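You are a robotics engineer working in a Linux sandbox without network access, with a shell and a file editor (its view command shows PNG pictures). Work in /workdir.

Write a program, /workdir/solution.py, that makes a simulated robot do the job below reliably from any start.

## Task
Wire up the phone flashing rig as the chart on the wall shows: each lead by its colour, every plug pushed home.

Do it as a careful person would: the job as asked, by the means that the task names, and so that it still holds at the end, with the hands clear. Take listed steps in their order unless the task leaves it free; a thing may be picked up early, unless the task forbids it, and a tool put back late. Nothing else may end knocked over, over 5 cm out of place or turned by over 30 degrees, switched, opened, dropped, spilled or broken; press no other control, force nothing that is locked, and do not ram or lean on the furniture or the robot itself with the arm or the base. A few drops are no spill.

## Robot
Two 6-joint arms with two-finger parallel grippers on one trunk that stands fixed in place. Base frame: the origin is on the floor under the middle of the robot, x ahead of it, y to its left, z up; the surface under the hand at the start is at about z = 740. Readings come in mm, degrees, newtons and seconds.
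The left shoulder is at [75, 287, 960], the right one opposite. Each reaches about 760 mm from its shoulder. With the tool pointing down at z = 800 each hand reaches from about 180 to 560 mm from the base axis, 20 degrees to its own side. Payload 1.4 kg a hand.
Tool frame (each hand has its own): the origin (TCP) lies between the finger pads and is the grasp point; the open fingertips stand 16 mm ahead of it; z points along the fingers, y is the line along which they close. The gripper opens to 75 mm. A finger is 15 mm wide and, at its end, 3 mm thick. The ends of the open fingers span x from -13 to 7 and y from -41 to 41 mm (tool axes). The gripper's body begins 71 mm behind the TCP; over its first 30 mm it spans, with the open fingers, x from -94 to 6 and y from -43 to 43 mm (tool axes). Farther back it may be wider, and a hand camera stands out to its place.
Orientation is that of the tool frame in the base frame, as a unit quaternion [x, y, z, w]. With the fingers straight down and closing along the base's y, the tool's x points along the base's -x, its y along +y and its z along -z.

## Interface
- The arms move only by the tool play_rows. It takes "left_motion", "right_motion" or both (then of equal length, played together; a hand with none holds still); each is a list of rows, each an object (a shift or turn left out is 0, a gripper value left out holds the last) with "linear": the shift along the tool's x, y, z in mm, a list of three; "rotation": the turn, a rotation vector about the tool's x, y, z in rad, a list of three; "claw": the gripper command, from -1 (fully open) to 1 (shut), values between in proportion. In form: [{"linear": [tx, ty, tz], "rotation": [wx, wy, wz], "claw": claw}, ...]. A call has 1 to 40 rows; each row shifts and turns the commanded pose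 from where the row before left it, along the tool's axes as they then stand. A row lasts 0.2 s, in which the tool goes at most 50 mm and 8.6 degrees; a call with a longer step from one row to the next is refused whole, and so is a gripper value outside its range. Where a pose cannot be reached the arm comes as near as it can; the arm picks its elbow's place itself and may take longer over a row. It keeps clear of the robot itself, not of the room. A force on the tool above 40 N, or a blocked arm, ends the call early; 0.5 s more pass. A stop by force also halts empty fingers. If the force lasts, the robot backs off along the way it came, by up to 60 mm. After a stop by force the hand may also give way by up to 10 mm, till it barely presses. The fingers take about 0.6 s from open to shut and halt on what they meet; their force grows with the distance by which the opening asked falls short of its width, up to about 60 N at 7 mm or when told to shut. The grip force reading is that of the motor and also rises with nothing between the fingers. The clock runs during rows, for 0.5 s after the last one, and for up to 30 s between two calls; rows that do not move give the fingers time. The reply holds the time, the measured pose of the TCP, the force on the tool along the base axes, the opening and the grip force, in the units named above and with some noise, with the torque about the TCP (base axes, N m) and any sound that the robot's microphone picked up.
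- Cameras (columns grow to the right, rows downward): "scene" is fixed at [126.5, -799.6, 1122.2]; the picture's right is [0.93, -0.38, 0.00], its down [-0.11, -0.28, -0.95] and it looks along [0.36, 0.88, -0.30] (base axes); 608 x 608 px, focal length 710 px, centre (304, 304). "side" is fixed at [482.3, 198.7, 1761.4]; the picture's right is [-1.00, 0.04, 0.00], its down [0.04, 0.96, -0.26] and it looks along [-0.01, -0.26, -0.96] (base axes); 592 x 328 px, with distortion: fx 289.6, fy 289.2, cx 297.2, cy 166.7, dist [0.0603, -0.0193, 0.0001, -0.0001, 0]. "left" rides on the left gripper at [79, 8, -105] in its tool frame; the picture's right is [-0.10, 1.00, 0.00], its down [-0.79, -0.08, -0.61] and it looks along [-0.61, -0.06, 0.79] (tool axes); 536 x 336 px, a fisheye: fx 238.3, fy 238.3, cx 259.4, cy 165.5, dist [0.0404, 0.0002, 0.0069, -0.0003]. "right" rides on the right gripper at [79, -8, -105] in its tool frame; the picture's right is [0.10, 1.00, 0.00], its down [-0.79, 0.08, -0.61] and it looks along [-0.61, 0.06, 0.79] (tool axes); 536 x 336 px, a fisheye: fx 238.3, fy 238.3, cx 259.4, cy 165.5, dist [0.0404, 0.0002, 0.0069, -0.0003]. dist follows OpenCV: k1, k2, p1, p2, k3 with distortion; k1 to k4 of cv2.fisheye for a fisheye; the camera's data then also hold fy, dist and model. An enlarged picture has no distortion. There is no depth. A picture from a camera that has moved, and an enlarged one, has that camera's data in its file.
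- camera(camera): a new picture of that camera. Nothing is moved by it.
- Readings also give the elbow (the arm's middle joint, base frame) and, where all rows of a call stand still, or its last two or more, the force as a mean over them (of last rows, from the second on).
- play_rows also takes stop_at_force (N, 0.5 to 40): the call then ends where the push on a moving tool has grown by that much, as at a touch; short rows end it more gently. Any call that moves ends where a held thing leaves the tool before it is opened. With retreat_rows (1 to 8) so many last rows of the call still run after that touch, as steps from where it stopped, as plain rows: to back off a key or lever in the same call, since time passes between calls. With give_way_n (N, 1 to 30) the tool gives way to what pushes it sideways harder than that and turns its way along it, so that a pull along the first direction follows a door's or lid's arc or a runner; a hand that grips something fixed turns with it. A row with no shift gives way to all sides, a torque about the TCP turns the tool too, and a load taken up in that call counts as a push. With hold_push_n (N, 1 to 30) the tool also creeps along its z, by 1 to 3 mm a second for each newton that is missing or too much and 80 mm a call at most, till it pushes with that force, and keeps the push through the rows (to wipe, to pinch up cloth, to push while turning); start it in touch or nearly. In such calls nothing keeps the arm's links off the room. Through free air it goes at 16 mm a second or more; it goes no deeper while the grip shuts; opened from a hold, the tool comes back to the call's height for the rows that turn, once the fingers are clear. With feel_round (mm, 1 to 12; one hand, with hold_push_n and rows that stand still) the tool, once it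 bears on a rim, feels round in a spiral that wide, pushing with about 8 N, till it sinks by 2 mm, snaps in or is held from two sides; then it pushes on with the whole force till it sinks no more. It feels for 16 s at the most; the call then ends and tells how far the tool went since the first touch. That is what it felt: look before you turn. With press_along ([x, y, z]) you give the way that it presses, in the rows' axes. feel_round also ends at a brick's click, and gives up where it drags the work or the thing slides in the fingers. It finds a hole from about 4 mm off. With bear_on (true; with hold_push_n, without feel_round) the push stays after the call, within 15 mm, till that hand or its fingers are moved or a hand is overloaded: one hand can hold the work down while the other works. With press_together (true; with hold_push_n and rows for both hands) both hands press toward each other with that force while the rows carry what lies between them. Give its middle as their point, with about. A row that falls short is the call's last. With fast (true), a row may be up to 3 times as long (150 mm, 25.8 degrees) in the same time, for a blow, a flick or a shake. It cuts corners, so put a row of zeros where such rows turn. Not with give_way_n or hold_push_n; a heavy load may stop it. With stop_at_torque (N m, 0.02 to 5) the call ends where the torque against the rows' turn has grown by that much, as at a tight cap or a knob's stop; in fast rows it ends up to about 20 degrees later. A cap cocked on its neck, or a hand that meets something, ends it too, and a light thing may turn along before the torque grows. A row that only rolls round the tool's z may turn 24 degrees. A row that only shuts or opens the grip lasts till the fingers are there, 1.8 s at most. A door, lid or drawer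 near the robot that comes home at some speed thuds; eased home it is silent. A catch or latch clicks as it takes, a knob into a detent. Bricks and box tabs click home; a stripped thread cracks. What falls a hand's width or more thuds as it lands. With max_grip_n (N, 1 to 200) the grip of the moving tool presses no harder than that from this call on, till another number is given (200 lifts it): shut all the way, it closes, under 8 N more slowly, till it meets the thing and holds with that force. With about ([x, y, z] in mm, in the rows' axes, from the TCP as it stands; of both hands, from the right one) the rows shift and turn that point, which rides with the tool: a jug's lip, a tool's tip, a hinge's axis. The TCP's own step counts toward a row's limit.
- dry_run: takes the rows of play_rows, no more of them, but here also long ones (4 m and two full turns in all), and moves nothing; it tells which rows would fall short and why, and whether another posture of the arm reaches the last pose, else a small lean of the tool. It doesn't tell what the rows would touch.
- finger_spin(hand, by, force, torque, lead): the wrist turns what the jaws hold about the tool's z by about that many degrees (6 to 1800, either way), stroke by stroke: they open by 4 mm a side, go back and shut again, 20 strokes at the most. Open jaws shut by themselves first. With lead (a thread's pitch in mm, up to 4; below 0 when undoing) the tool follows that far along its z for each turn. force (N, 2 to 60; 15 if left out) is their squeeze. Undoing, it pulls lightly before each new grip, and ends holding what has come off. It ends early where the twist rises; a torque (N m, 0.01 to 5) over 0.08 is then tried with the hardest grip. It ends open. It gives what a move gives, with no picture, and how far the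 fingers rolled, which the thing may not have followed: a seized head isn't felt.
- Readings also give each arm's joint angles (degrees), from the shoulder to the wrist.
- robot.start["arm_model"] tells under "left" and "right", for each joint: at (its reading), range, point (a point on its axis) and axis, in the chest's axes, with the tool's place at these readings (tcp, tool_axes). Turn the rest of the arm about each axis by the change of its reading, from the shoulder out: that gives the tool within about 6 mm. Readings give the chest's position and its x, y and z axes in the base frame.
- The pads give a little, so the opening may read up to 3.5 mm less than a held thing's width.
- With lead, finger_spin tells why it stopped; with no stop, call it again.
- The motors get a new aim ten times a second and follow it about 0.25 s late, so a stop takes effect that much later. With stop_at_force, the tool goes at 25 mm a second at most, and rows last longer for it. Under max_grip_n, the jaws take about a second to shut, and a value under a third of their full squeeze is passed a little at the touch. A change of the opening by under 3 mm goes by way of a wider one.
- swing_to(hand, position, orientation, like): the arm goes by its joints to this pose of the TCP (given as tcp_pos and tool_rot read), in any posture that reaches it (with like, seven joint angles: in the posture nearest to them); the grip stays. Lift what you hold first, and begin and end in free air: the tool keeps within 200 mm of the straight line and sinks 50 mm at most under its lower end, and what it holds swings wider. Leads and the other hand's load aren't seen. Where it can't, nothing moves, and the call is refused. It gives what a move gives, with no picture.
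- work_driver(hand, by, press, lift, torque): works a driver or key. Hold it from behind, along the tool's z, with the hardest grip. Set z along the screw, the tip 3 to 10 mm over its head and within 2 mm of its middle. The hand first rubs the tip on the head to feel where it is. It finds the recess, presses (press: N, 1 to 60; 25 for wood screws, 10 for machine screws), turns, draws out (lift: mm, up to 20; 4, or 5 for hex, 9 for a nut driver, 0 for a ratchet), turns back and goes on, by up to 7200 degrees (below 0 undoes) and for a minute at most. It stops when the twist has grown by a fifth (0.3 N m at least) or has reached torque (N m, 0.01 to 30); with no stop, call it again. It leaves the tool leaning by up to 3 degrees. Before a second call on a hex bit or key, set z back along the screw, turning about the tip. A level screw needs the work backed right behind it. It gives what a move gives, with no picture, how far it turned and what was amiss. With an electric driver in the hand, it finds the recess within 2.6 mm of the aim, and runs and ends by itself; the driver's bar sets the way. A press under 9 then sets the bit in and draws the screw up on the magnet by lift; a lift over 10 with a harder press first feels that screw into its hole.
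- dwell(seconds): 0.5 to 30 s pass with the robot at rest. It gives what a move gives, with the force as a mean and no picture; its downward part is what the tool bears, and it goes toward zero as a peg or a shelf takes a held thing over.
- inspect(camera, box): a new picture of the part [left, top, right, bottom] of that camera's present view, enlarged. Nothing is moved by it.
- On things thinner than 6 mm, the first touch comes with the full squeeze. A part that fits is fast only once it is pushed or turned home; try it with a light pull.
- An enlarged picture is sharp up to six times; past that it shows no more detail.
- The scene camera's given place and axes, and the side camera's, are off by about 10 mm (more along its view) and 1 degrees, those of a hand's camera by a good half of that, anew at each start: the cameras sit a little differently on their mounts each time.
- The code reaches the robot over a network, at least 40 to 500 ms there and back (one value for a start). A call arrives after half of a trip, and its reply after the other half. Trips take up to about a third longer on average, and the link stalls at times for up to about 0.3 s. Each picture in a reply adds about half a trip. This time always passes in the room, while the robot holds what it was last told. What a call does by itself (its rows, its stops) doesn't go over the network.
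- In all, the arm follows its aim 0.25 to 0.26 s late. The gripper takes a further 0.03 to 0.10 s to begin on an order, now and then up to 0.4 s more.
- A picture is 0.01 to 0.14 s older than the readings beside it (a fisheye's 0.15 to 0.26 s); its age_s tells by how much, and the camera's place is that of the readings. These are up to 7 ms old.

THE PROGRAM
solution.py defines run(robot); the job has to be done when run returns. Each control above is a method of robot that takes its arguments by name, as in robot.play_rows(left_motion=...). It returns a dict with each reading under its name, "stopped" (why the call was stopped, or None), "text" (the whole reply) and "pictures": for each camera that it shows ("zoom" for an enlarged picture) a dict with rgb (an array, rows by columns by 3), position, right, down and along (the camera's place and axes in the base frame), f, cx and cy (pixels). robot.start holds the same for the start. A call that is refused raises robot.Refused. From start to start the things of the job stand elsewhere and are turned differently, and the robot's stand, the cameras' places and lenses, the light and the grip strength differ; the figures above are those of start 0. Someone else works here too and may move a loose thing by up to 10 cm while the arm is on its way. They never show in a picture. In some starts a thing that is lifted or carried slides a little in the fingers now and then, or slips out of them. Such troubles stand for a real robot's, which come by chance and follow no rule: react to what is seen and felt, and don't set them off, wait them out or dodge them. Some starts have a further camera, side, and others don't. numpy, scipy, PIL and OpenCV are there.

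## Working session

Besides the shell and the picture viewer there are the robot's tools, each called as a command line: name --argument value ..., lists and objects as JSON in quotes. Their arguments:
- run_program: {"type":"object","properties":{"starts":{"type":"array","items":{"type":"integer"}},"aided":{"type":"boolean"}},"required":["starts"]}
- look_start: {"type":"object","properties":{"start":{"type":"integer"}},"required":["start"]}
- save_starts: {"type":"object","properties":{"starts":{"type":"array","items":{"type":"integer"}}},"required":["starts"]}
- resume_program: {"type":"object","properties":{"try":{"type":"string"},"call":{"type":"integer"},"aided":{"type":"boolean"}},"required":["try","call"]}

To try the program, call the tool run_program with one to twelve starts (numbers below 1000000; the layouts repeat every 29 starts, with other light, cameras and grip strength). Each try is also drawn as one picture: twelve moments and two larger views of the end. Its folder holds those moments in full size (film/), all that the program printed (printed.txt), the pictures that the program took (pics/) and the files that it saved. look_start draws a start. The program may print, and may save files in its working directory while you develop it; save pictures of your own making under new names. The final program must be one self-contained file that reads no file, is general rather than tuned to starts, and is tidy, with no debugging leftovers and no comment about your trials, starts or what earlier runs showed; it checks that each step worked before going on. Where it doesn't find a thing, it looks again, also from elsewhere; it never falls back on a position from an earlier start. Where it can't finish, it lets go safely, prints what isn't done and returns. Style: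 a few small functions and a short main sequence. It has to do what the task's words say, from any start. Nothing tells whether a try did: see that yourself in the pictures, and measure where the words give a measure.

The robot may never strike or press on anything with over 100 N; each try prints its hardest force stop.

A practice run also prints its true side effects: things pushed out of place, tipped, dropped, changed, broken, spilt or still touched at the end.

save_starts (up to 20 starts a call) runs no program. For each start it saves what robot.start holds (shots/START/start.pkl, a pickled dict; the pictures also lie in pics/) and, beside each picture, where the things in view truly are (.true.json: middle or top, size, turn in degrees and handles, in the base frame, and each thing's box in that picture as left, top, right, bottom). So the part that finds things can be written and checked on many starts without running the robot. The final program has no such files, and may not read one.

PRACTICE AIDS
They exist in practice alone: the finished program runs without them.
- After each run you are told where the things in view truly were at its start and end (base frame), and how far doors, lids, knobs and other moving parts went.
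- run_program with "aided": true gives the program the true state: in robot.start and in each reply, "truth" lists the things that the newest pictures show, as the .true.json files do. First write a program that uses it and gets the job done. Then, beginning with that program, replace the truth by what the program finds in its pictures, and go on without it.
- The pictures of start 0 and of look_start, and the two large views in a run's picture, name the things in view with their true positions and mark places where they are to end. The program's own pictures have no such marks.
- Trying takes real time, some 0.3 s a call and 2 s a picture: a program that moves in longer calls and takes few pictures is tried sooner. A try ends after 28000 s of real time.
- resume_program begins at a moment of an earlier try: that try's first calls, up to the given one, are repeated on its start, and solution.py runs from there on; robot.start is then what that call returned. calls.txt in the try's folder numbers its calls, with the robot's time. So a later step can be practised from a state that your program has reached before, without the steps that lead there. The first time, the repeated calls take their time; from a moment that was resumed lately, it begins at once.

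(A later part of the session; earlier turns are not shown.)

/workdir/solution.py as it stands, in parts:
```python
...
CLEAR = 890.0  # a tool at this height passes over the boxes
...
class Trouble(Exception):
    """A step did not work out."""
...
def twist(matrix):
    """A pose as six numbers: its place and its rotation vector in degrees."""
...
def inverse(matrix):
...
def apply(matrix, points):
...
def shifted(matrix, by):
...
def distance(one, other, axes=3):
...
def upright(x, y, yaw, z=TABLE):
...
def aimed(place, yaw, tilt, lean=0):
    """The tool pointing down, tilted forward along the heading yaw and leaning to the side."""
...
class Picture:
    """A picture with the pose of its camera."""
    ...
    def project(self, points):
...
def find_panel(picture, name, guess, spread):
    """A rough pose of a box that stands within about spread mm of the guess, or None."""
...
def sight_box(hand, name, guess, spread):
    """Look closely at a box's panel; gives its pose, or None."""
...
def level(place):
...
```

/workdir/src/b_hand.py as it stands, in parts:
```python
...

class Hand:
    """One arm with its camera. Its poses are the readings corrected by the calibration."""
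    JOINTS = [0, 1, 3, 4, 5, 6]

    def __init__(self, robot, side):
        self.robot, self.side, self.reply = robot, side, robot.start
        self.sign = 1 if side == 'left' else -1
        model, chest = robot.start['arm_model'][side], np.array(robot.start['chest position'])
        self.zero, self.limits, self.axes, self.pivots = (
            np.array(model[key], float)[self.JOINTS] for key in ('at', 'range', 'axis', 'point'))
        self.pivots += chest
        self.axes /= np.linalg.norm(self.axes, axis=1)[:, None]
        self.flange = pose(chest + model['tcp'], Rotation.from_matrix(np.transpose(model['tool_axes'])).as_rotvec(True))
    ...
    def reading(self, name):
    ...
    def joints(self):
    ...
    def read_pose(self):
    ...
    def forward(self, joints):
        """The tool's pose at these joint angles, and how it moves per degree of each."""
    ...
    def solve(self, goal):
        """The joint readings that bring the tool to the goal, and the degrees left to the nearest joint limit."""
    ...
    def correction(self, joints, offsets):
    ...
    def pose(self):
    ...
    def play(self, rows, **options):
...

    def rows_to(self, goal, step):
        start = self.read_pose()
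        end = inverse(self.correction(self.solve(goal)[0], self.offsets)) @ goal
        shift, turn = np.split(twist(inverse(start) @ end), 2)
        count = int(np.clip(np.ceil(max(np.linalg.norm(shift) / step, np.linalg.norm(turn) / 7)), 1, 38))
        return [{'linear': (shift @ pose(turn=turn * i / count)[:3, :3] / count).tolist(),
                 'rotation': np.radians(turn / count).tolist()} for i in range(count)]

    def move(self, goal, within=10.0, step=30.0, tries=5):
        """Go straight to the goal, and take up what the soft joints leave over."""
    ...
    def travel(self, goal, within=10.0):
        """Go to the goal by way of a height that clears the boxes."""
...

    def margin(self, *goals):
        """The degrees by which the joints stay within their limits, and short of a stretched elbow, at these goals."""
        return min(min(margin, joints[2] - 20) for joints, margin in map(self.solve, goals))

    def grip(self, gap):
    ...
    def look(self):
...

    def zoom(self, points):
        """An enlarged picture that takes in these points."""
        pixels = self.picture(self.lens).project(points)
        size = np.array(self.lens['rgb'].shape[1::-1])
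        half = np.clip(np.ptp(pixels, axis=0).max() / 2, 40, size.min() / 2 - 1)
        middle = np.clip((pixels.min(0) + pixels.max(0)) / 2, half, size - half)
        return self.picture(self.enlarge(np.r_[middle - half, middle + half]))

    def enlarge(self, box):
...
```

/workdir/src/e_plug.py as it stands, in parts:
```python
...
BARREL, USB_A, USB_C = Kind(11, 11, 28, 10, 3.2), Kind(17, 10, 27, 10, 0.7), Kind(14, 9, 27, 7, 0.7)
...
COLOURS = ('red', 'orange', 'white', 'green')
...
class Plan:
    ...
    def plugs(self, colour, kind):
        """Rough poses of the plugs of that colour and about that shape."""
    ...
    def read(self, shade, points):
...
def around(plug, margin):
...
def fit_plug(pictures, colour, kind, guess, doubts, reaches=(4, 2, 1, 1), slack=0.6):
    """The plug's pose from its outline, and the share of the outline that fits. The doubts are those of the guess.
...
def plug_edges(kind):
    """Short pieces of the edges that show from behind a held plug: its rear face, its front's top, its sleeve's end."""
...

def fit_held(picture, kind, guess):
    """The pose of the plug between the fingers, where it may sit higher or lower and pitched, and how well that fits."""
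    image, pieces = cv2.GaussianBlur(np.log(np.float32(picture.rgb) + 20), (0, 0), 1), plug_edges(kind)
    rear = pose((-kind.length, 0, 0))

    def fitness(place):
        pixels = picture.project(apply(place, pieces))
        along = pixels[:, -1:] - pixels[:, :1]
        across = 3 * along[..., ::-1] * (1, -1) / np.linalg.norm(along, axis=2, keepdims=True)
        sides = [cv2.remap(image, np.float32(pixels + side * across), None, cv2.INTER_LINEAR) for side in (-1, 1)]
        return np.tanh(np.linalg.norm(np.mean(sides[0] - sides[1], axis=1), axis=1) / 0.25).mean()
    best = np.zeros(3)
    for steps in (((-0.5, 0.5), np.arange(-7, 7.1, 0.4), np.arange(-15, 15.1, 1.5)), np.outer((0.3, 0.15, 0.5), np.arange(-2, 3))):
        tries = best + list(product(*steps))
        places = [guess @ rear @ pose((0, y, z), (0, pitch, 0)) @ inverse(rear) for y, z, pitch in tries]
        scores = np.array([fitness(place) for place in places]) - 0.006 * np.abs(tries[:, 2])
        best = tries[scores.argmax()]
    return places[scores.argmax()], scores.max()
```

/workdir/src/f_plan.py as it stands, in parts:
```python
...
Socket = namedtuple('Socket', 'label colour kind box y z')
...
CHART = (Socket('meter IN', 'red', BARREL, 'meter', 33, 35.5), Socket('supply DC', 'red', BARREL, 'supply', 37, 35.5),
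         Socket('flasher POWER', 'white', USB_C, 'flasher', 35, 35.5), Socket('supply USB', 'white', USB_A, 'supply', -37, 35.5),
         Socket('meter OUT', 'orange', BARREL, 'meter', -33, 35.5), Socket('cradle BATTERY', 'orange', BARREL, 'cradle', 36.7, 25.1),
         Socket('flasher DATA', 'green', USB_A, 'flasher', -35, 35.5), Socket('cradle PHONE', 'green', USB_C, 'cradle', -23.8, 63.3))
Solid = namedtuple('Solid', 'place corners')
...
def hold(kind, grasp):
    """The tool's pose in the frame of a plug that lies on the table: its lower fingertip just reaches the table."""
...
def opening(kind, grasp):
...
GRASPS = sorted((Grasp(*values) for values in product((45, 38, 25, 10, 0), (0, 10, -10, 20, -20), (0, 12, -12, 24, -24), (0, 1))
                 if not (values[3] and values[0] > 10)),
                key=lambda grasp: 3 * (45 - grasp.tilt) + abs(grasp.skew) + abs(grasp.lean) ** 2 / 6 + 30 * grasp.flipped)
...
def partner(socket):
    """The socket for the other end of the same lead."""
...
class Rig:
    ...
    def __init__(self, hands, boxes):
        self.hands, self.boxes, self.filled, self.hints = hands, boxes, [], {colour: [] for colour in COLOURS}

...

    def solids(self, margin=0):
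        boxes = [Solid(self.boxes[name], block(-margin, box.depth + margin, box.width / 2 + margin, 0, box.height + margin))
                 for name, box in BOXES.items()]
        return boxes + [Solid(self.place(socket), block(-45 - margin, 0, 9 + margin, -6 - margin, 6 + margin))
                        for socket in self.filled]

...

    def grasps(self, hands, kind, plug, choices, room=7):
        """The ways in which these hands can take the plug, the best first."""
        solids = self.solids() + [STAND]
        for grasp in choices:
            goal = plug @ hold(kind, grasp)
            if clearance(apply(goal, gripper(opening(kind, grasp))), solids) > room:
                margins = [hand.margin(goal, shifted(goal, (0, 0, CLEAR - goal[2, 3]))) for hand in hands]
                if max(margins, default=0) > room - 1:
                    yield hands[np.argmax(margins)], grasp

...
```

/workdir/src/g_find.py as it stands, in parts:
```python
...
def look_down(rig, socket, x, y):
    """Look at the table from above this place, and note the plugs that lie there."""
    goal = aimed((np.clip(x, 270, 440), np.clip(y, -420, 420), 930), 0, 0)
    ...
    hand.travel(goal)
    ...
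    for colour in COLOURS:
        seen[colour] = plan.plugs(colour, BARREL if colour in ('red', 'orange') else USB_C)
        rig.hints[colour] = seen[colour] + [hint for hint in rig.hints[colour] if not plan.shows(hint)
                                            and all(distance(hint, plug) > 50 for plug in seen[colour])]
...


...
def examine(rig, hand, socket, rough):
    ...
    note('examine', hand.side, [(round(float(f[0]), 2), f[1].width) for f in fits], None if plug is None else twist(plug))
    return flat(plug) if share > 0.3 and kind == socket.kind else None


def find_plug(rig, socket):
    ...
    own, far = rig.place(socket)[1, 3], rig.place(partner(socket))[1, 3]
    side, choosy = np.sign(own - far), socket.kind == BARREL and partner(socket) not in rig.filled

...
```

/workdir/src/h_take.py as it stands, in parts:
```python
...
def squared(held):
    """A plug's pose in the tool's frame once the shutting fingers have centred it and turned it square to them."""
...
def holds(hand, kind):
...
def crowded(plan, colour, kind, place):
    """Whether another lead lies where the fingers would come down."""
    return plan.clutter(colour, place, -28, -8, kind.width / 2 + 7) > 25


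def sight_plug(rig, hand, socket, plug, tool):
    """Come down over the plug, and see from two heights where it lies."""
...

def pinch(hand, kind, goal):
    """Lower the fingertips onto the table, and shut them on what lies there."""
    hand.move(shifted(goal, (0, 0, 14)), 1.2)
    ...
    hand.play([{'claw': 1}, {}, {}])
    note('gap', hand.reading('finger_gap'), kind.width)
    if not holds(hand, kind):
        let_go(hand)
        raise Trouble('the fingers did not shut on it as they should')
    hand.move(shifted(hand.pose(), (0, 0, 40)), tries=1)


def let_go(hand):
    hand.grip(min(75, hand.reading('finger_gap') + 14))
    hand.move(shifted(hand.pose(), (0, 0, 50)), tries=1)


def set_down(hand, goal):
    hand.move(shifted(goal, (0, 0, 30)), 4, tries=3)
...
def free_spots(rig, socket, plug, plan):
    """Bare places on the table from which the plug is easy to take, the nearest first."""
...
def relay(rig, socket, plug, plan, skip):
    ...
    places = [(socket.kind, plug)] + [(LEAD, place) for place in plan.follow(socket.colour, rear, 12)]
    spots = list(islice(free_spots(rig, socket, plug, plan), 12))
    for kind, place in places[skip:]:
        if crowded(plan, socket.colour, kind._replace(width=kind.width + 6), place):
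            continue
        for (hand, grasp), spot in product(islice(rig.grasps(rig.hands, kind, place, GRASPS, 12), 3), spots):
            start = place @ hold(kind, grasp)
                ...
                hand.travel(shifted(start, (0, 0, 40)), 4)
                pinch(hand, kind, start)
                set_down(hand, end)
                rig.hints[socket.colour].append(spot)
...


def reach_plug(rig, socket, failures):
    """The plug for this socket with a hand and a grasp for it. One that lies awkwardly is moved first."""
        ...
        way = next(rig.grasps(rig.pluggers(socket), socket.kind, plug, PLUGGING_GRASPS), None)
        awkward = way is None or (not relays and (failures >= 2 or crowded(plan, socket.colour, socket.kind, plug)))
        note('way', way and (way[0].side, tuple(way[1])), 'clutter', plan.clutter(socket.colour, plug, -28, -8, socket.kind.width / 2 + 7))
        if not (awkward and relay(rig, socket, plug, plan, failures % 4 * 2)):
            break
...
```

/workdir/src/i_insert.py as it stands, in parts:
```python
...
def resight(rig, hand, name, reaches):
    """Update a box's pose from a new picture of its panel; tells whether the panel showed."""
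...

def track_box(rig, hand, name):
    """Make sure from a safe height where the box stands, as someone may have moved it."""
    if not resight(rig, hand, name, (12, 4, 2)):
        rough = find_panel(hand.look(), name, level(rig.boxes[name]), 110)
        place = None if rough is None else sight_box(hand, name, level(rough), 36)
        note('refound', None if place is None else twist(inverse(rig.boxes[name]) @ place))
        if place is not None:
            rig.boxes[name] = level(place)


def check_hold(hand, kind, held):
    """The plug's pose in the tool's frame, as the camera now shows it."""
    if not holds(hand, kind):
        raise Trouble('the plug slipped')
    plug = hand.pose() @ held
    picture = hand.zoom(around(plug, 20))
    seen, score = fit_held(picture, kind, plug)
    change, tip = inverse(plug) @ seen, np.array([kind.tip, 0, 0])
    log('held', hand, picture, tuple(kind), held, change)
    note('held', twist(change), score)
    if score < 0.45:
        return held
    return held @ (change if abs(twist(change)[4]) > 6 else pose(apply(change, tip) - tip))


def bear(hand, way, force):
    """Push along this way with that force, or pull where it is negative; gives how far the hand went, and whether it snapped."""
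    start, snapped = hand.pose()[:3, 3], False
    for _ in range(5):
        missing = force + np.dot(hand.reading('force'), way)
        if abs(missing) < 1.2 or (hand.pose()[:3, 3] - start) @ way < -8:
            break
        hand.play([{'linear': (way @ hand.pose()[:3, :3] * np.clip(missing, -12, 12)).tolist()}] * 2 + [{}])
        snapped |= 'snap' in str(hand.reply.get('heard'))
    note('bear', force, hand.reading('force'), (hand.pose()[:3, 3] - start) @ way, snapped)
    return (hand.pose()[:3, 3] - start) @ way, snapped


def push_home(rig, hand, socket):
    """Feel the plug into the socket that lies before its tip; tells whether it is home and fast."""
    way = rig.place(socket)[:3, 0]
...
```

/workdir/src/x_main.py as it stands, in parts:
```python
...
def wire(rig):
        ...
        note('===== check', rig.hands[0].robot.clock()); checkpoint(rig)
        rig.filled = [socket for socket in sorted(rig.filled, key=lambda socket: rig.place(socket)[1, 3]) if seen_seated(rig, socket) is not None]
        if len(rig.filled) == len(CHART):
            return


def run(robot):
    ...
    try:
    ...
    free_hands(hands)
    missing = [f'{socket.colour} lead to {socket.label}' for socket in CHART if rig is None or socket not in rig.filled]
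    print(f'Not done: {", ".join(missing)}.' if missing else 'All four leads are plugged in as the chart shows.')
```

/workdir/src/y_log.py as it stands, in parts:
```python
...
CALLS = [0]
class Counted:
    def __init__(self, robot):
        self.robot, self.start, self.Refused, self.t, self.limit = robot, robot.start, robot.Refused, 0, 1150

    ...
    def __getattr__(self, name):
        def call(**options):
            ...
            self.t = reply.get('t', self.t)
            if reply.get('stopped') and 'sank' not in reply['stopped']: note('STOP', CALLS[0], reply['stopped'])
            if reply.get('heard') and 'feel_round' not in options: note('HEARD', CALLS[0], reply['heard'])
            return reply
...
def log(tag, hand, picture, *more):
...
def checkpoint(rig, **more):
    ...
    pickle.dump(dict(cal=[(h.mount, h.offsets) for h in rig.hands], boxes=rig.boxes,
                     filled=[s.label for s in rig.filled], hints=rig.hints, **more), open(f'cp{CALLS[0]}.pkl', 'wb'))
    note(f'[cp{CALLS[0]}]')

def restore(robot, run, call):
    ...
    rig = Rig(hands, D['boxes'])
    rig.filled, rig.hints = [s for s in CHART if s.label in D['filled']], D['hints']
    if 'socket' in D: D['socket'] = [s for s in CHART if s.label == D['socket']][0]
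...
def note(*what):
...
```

```bash
cd /workdir; cp -r src /tmp/src016; python3 - <<'E'
import re
def sub(f,a,b):
    s=open(f).read(); assert s.count(a)==1,(f,a,s.count(a)); open(f,'w').write(s.replace(a,b))
f='src/b_hand.py'
sub(f,"""    JOINTS = [0, 1, 3, 4, 5, 6]
""","""    JOINTS = [0, 1, 3, 4, 5, 6]
    STIFFNESS = np.array([80, 80, 80, 10, 10, 10])  # N m a radian
""")
sub(f,"""    def rows_to(self, goal, step):
        start = self.read_pose()
        end = inverse(self.correction(self.solve(goal)[0], self.offsets)) @ goal
        shift, turn = np.split(twist(inverse(start) @ end), 2)
        count = int(np.clip(np.ceil(max(np.linalg.norm(shift) / step, np.linalg.norm(turn) / 7)), 1, 38))
        return [{'linear': (shift @ pose(turn=turn * i / count)[:3, :3] / count).tolist(),
                 'rotation': np.radians(turn / count).tolist()} for i in range(count)]
""","""    def heard(self, sound):
        return sound in str(self.reply.get('heard'))

    def rows_to(self, goal, step):
        end = inverse(self.correction(self.solve(goal)[0], self.offsets)) @ goal
        return rows_for(inverse(self.read_pose()) @ end, step)
""")
sub(f,"""
class Hand:""","""
def rows_for(motion, step):
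    \"\"\"The rows for a straight motion given in the tool's frame, at so many mm a row.\"\"\"
    shift, turn = np.split(twist(motion), 2)
    count = int(np.clip(np.ceil(max(np.linalg.norm(shift) / step, np.linalg.norm(turn) / 7)), 1, 38))
    return [{'linear': (shift @ pose(turn=turn * i / count)[:3, :3] / count).tolist(),
             'rotation': np.radians(turn / count).tolist()} for i in range(count)]


class Hand:""")
sub(f,"""    def margin(self""","""    def tow(self, goal):
        \"\"\"Go slowly to the goal with a lead in tow, and give up if it keeps catching.\"\"\"
        for _ in range(3):
            if not self.play(self.rows_to(goal, 30), stop_at_force=7):
                return
            note('tow', self.pose()[:3, 3], goal[:3, 3], self.reading('force'))
        raise Trouble('the lead is caught')

    def exert(self, force, point):
        \"\"\"Push with this force at this point and stay in place: the command shifts by what the soft joints will give.\"\"\"
        tool, jacobian = self.forward(self.joints())
        torque = np.cross(point - self.pose()[:3, 3], force) / 1000 + self.reading('torque')
        missing = np.r_[np.degrees(force + self.reading('force')) / 1000, torque]
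        bent = self.forward(self.joints() + np.degrees(jacobian.T @ missing / self.STIFFNESS))[0]
        self.play(rows_for(inverse(tool) @ bent, 6) + [{}] * 2)

    def margin(self""")

f='src/e_plug.py'
sub(f,'''def fit_held(picture, kind, guess):
    """The pose of the plug between the fingers, where it may sit higher or lower and pitched, and how well that fits."""
    image, pieces = cv2.GaussianBlur(np.log(np.float32(picture.rgb) + 20), (0, 0), 1), plug_edges(kind)
    rear = pose((-kind.length, 0, 0))

    def fitness(place):
        pixels = picture.project(apply(place, pieces))
        along = pixels[:, -1:] - pixels[:, :1]
        across = 3 * along[..., ::-1] * (1, -1) / np.linalg.norm(along, axis=2, keepdims=True)
        sides = [cv2.remap(image, np.float32(pixels + side * across), None, cv2.INTER_LINEAR) for side in (-1, 1)]
        return np.tanh(np.linalg.norm(np.mean(sides[0] - sides[1], axis=1), axis=1) / 0.25).mean()
''','''def fit_held(pictures, kind, guess):
    """The pose of the plug between the fingers, where it may sit higher or lower and pitched, and how well that fits.
    The pictures show it against different backgrounds; only edges that are in all of them count."""
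    images = [cv2.GaussianBlur(np.log(np.float32(picture.rgb) + 20), (0, 0), 1) for picture in pictures]
    pieces, rear = plug_edges(kind), pose((-kind.length, 0, 0))

    def fitness(place):
        pixels = pictures[0].project(apply(place, pieces))
        along = pixels[:, -1:] - pixels[:, :1]
        across = 3 * along[..., ::-1] * (1, -1) / np.linalg.norm(along, axis=2, keepdims=True)
        sides = np.array([[cv2.remap(image, np.float32(pixels + side * across), None, cv2.INTER_LINEAR) for image in images]
                          for side in (-1, 1)])
        return np.tanh(np.linalg.norm(np.mean(sides[0] - sides[1], axis=2), axis=2).min(0) / 0.25).mean()
''')

f='src/f_plan.py'
sub(f,"""         Socket('meter OUT', 'orange', BARREL, 'meter', -33, 35.5), Socket('cradle BATTERY', 'orange', BARREL, 'cradle', 36.7, 25.1),
         Socket('flasher DATA', 'green', USB_A, 'flasher', -35, 35.5), Socket('cradle PHONE', 'green', USB_C, 'cradle', -23.8, 63.3))""",
"""         Socket('flasher DATA', 'green', USB_A, 'flasher', -35, 35.5), Socket('cradle PHONE', 'green', USB_C, 'cradle', -23.8, 63.3),
         Socket('meter OUT', 'orange', BARREL, 'meter', -33, 35.5), Socket('cradle BATTERY', 'orange', BARREL, 'cradle', 36.7, 25.1))""")
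sub(f,"""    def solids(self""","""    def outward(self, socket):
        \"\"\"1 if the socket lies to the left of its partner, else -1.\"\"\"
        return np.sign(self.place(socket)[1, 3] - self.place(partner(socket))[1, 3])

    def solids(self""")

f='src/g_find.py'
sub(f,"""        seen[colour] = plan.plugs(colour, BARREL if colour in ('red', 'orange') else USB_C)
""","""        seen[colour] = [plug for plug in plan.plugs(colour, BARREL if colour in ('red', 'orange') else USB_C) if plug[0, 3] > 228]
""")
sub(f,"share > 0.3 and kind","share > 0.4 and kind")
sub(f,"side, choosy = np.sign(own - far),","side, choosy = rig.outward(socket),")

f='src/h_take.py'
sub(f,'''def pinch(hand, kind, goal):
    """Lower the fingertips onto the table, and shut them on what lies there."""''','''def pinch(hand, goal):
    """Lower the fingertips onto the table, and shut them on what lies there."""''')
sub(f,"""    note('gap', hand.reading('finger_gap'), kind.width)
    if not holds(hand, kind):
        let_go(hand)
        raise Trouble('the fingers did not shut on it as they should')
    hand.move(shifted(hand.pose(), (0, 0, 40)), tries=1)
""","""    note('gap', hand.reading('finger_gap'), hand.reading('force'))
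""")
sub(f,"""    hand.move(shifted(hand.pose(), (0, 0, 50)), tries=1)


def set_down""","""    hand.move(shifted(hand.pose(), (0, 0, 50)), step=10, tries=1)


def set_down""")
sub(f,"""    spots = list(islice(free_spots(rig, socket, plug, plan), 12))
    for kind, place in places[skip:]:
        if crowded(plan, socket.colour, kind._replace(width=kind.width + 6), place):
            continue
        for (hand""","""    places.sort(key=lambda item: crowded(plan, socket.colour, *item))
    spots = list(islice(free_spots(rig, socket, plug, plan), 12))
    for kind, place in places[skip:] + places[:skip]:
        for (hand""")
sub(f,"kind.width / 2 + 7) > 25\n","kind.width / 2 + 10) > 25\n")
sub(f,"""                pinch(hand, kind, start)
""","""                pinch(hand, start)
                hand.tow(shifted(hand.pose(), (0, 0, 30)))
""")
sub(f,"(not relays and (failures >= 2 or crowded(plan, socket.colour, socket.kind, plug)))","(not relays and failures + crowded(plan, socket.colour, socket.kind, plug) >= 2)")
sub(f,"plan, failures % 4 * 2))","plan, 2 * (relays + max(failures - 1, 0))))")

s=open('src/i_insert.py').read()
head=s[:s.index('def track_box')]
open('src/i_insert.py','w').write(head+'''def track_box(rig, hand, name):
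    """Make sure from a safe height where the box stands, as someone may have moved it."""
    if not resight(rig, hand, name, (12, 4, 2)):
        rough = find_panel(hand.look(), name, level(rig.boxes[name]), 110)
        place = None if rough is None else sight_box(hand, name, level(rough), 36)
        note('refound', None if place is None else twist(inverse(rig.boxes[name]) @ place))
        if place is None:
            raise Trouble(f'the {name} cannot be seen')
        rig.boxes[name] = level(place)


def before(rig, socket, held, gap, rise=0):
    """The tool's pose with the held plug's tip at this gap from the socket, aimed a little upward as the wrist gives under a push."""
    return rig.place(socket) @ pose((-gap, 0, rise), (0, -2.5, 0)) @ pose((-socket.kind.tip, 0, 0)) @ inverse(held)


def state(what, rig, hand, socket, held):
    note(what, twist(inverse(rig.place(socket)) @ hand.pose() @ held), hand.reading('force'), hand.reading('torque'), hand.reading('finger_gap'))


def carry(rig, hand, socket, held):
    """Take the held plug to above its socket. A lead's first plug is hoisted on the way: that draws its other end
    out from under the leads that are already plugged in, which it would otherwise hook."""
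    hand.tow(shifted(hand.pose(), (0, 0, 60)))
    inward = (before(rig, socket, held, 120) - hand.pose())[:2, 3]
    hand.tow(shifted(hand.pose(), (*inward * min(1, 60 / np.linalg.norm(inward)), CLEAR - hand.pose()[2, 3])))
    if partner(socket) not in rig.filled:
        side = rig.outward(socket)
        hand.tow(upright(360, rig.place(socket)[1, 3] + 90 * side, 45 * side, 950) @ inverse(held))
        state('hoisted', rig, hand, socket, held)
    goal = before(rig, socket, held, 45)
    hand.tow(shifted(goal, (0, 0, CLEAR - goal[2, 3])))
    hand.move(shifted(goal, (0, 0, CLEAR - goal[2, 3])), tries=1)
    state('above', rig, hand, socket, held)
    log('above', hand, hand.look())


def check_hold(rig, hand, socket, held):
    """The plug's pose in the tool's frame, as the camera now shows it."""
    pictures, tip = [], np.array([socket.kind.tip, 0, 0])
    box = hand.box_round(around(hand.pose() @ held, 20))
    for rise in (16, -5):
        hand.move(before(rig, socket, held, 30, rise), 4)
        if not holds(hand, socket.kind):
            raise Trouble('the plug slipped')
        pictures.append(Picture(hand.enlarge(box), hand.mount))
        log('held', hand, hand.picture(pictures[-1].data), tuple(socket.kind), held)
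    seen, score = fit_held(pictures, socket.kind, held)
    change = inverse(held) @ seen
    note('held', twist(change), score)
    if score > 0.4:
        held = held @ (change if abs(twist(change)[4]) > 6 else pose(apply(change, tip) - tip))
    if not 32 < np.degrees(np.arcsin(held[2, 0])) < 62:
        raise Trouble('the plug has turned in the fingers')
    return held


def press(rig, hand, socket, forces):
    """Push the held plug along its socket with one force after another till it snaps in, and let up; tells whether it snapped."""
    place, start, snapped = rig.place(socket), hand.pose(), False
    for force in forces:
        hand.exert(force * place[:3, 0], place[:3, 3])
        snapped = hand.heard('snap')
        note('press', force, snapped, twist(inverse(start) @ hand.pose()), hand.reading('force'), hand.reading('torque'))
        if snapped or distance(start, hand.pose()) > 12:
            break
    for _ in range(4):
        if np.linalg.norm(hand.reading('force')) > 3.5:
            hand.exert(np.zeros(3), place[:3, 3])
            note('let up', twist(inverse(start) @ hand.pose()), hand.reading('force'), hand.reading('torque'))
    return snapped


def release(rig, hand, socket):
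    hand.grip(socket.kind.width + 12)
    hand.move(shifted(hand.pose(), rig.place(socket)[:3, :3] @ (-15, 0, 50)), step=15, tries=1)


def insert(rig, hand, socket, held):
    """Line the held plug up with its socket, feel it in and push it home; tells whether it was heard to snap in."""
    track_box(rig, hand, socket.box)
    hand.travel(before(rig, socket, held, 40, 16), 6)
    for rise in (1.2, 2.5):
        held = check_hold(rig, hand, socket, held)
        sighted = resight(rig, hand, socket.box, (8, 3, 1))
        hand.move(before(rig, socket, held, 18, rise), tries=1)
        hand.move(before(rig, socket, held, 10, rise), 1, tries=2)
        if not (resight(rig, hand, socket.box, (3, 1)) or sighted):
            raise Trouble('the socket cannot be seen')
        for gap in (7, 5, 3, 1.5):
            hand.move(before(rig, socket, held, gap, rise), tries=1)
        note(f'[cp{CALLS[0]}]'); state('near', rig, hand, socket, held)
        way = rig.place(socket)[:3, 0] @ hand.pose()[:3, :3]
        sank = 'sank' in str(hand.play([{}] * 5, hold_push_n=12, feel_round=3, press_along=way.tolist()))
        note('felt', hand.reading('force'), hand.reply.get('heard'), str(hand.reply['stopped'])[30:70], [line[-20:] for line in hand.reply['text'].splitlines() if 'first touch' in line])
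        snapped = hand.heard('snap') or press(rig, hand, socket, (10, 16, 20, 24) if sank else (10,))
        state('after', rig, hand, socket, held)
        if snapped or sank:
            resight(rig, hand, socket.box, (5, 3, 1)); state('seen', rig, hand, socket, held)
            log('home', hand, hand.zoom(around(hand.pose() @ held, 20)), tuple(socket.kind), held, rig.place(socket))
            release(rig, hand, socket)
            return snapped
        log('failed', hand, hand.zoom(around(hand.pose() @ held, 25)), socket, held)
        hand.move(shifted(hand.pose(), -20 * rig.place(socket)[:3, 0]), step=8, tries=1)
    raise Trouble('the plug would not go in')


def connect(rig, socket, failures):
    """Fetch the socket's plug and plug it in; if that fails, lay it back on the table."""
    plug, hand, grasp = reach_plug(rig, socket, failures)
    tool = hold(socket.kind, grasp)
    rig.call(hand).grip(opening(socket.kind, grasp))
    source = sight_plug(rig, hand, socket, plug, tool) @ tool
    pinch(hand, source)
    if not holds(hand, socket.kind):
        let_go(hand)
        raise Trouble('the fingers did not shut on the plug as they should')
    try:
        carry(rig, hand, socket, squared(inverse(tool)))
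        rig.filled[socket] = insert(rig, hand, socket, squared(inverse(tool)))
    except Trouble as trouble:
        note('trouble in insert', trouble, hand.reading('finger_gap'), hand.reading('force'))
        log('trouble', hand, hand.look())
        if hand.reading('finger_gap') > 1:
            hand.travel(shifted(source, (0, 0, 40)))
            set_down(hand, source)
        raise


def seen_seated(rig, hand, socket):
    """How far the plug in this socket stands out from home, or None if none shows there."""
    result = None
    for yaw in (25, -25):
        hand.travel(rig.place(socket) @ aimed((-35, 0, 75), yaw, 35), 6)
        if hand.reading('finger_gap') < 70:
            hand.grip(75)
        if resight(rig, hand, socket.box, (12, 4, 2, 1)):
            place = rig.place(socket)
            picture = hand.zoom(around(place, 24))
            plug, share = fit_plug([picture], socket.colour, socket.kind, place, (6, 0.3, 0.3, 1, 1, 3), (5, 3, 1, 1), 0.3)
            log('seat', hand, picture, socket, place)
            note('seat', socket.label, twist(inverse(place) @ plug), share)
            if share > 0.35:
                result = -(inverse(place) @ plug)[0, 3]
    return result


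def reseat(rig, hand, socket, proud):
    """Grip a plug that stands out of its socket by so many mm, and push it home; tells whether it was heard to snap in."""
    goal = rig.place(socket) @ pose((-proud, 0, 0)) @ hold(socket.kind, GRASPS[0])
    hand.grip(socket.kind.width + 14)
    hand.move(shifted(goal, (0, 0, 25)), 2)
    hand.move(shifted(goal, (0, 0, 8)), tries=1)
    hand.move(goal, 1.5, tries=3)
    hand.play([{'claw': 1}, {}, {}])
    note('reseat', proud, hand.reading('finger_gap'))
    snapped = holds(hand, socket.kind) and press(rig, hand, socket, (10, 16, 20, 24))
    release(rig, hand, socket)
    return snapped


def verify(rig, socket):
    """Look whether the socket's plug is there and home. Push it again if it stands out or was never heard to snap in."""
    hand = rig.call(rig.plugger(socket))
    proud = seen_seated(rig, hand, socket)
    if proud is None:
        del rig.filled[socket]
    elif proud > 3 or not rig.filled[socket]:
        rig.filled[socket] = reseat(rig, hand, socket, proud) or proud < 1.5
''')
f='src/b_hand.py'
sub(f,'''    def zoom(self, points):
        """An enlarged picture that takes in these points."""
''','''    def box_round(self, points):
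        """A square of the camera's view that takes in these points."""
''')
sub(f,"""        return self.picture(self.enlarge(np.r_[middle - half, middle + half]))
""","""        return np.r_[middle - half, middle + half]

    def zoom(self, points):
        return self.picture(self.enlarge(self.box_round(points)))
""")
f='src/f_plan.py'
sub(f,"self.filled, self.hints = hands, boxes, [], {colour: [] for colour in COLOURS}","self.hints = hands, boxes, {colour: [] for colour in COLOURS}\n        self.filled = {}  # the sockets that have a plug, and whether it is known to be home")
sub(f,"""    def grasps(self""","""    def plugger(self, socket):
        \"\"\"The hand on the socket's side.\"\"\"
        return max(self.hands, key=lambda hand: hand.sign * self.place(socket)[1, 3])

    def grasps(self""")
f='src/x_main.py'
sub(f,"""        rig.filled = [socket for socket in sorted(rig.filled, key=lambda socket: rig.place(socket)[1, 3]) if seen_seated(rig, socket) is not None]
        if len(rig.filled) == len(CHART):
            return
""","""        for socket in sorted(rig.filled, key=lambda socket: rig.place(socket)[1, 3]):
            verify(rig, socket)
        if all(map(rig.filled.get, CHART)):
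            return
""")
sub(f,"rig is None or socket not in rig.filled","rig is None or not rig.filled.get(socket)")
f='src/y_log.py'
sub(f,"robot.Refused, 0, 1150","robot.Refused, 0, 1500")
sub(f,"filled=[s.label for s in rig.filled]","filled={s.label: v for s, v in rig.filled.items()}")
sub(f,"[s for s in CHART if s.label in D['filled']]","{s: D['filled'][s.label] for s in CHART if s.label in D['filled']}")
sub(f,"reply['stopped'])\n            if reply.get('heard')","reply['stopped'][:110])\n            if reply.get('heard')")
E
python3 tools/build.py; python3 -m pyflakes solution.py 2>&1 | head; grep -n "ended at\|t=" runs/016_start0/notes.txt | head -3; head -c 1500 runs/016_start0/calls.txt | tail -c 600
```

```text
python3.13: No module named pyflakes
1:===== meter IN t=131.0 real=286 cpu=65
18:===== supply DC t=189.8 real=406 cpu=68
35:===== flasher POWER t=271.5 real=547 cpu=73
ows
49 124.4 s inspect
50 131.0 s play_rows
51 133.6 s play_rows
52 133.8 s camera
53 134.7 s inspect
54 136.8 s play_rows
55 140.3 s play_rows
56 141.8 s play_rows
57 142.0 s inspect
58 143.7 s play_rows
59 143.8 s inspect
60 145.3 s play_rows
61 146.5 s play_rows
62 147.6 s play_rows
63 148.8 s play_rows
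64 149.0 s inspect
65 150.6 s play_rows
66 152.0 s play_rows
67 153.6 s play_rows
68 156.9 s play_rows
69 157.2 s camera
70 157.5 s inspect
71 159.3 s play_rows
72 161.0 s play_rows
73 162.1 s play_rows
74 163.3 s play_rows
75 163.5 s inspect
76 164.2 s inspect
77 165.9 s play_rows
78 167.0 
```

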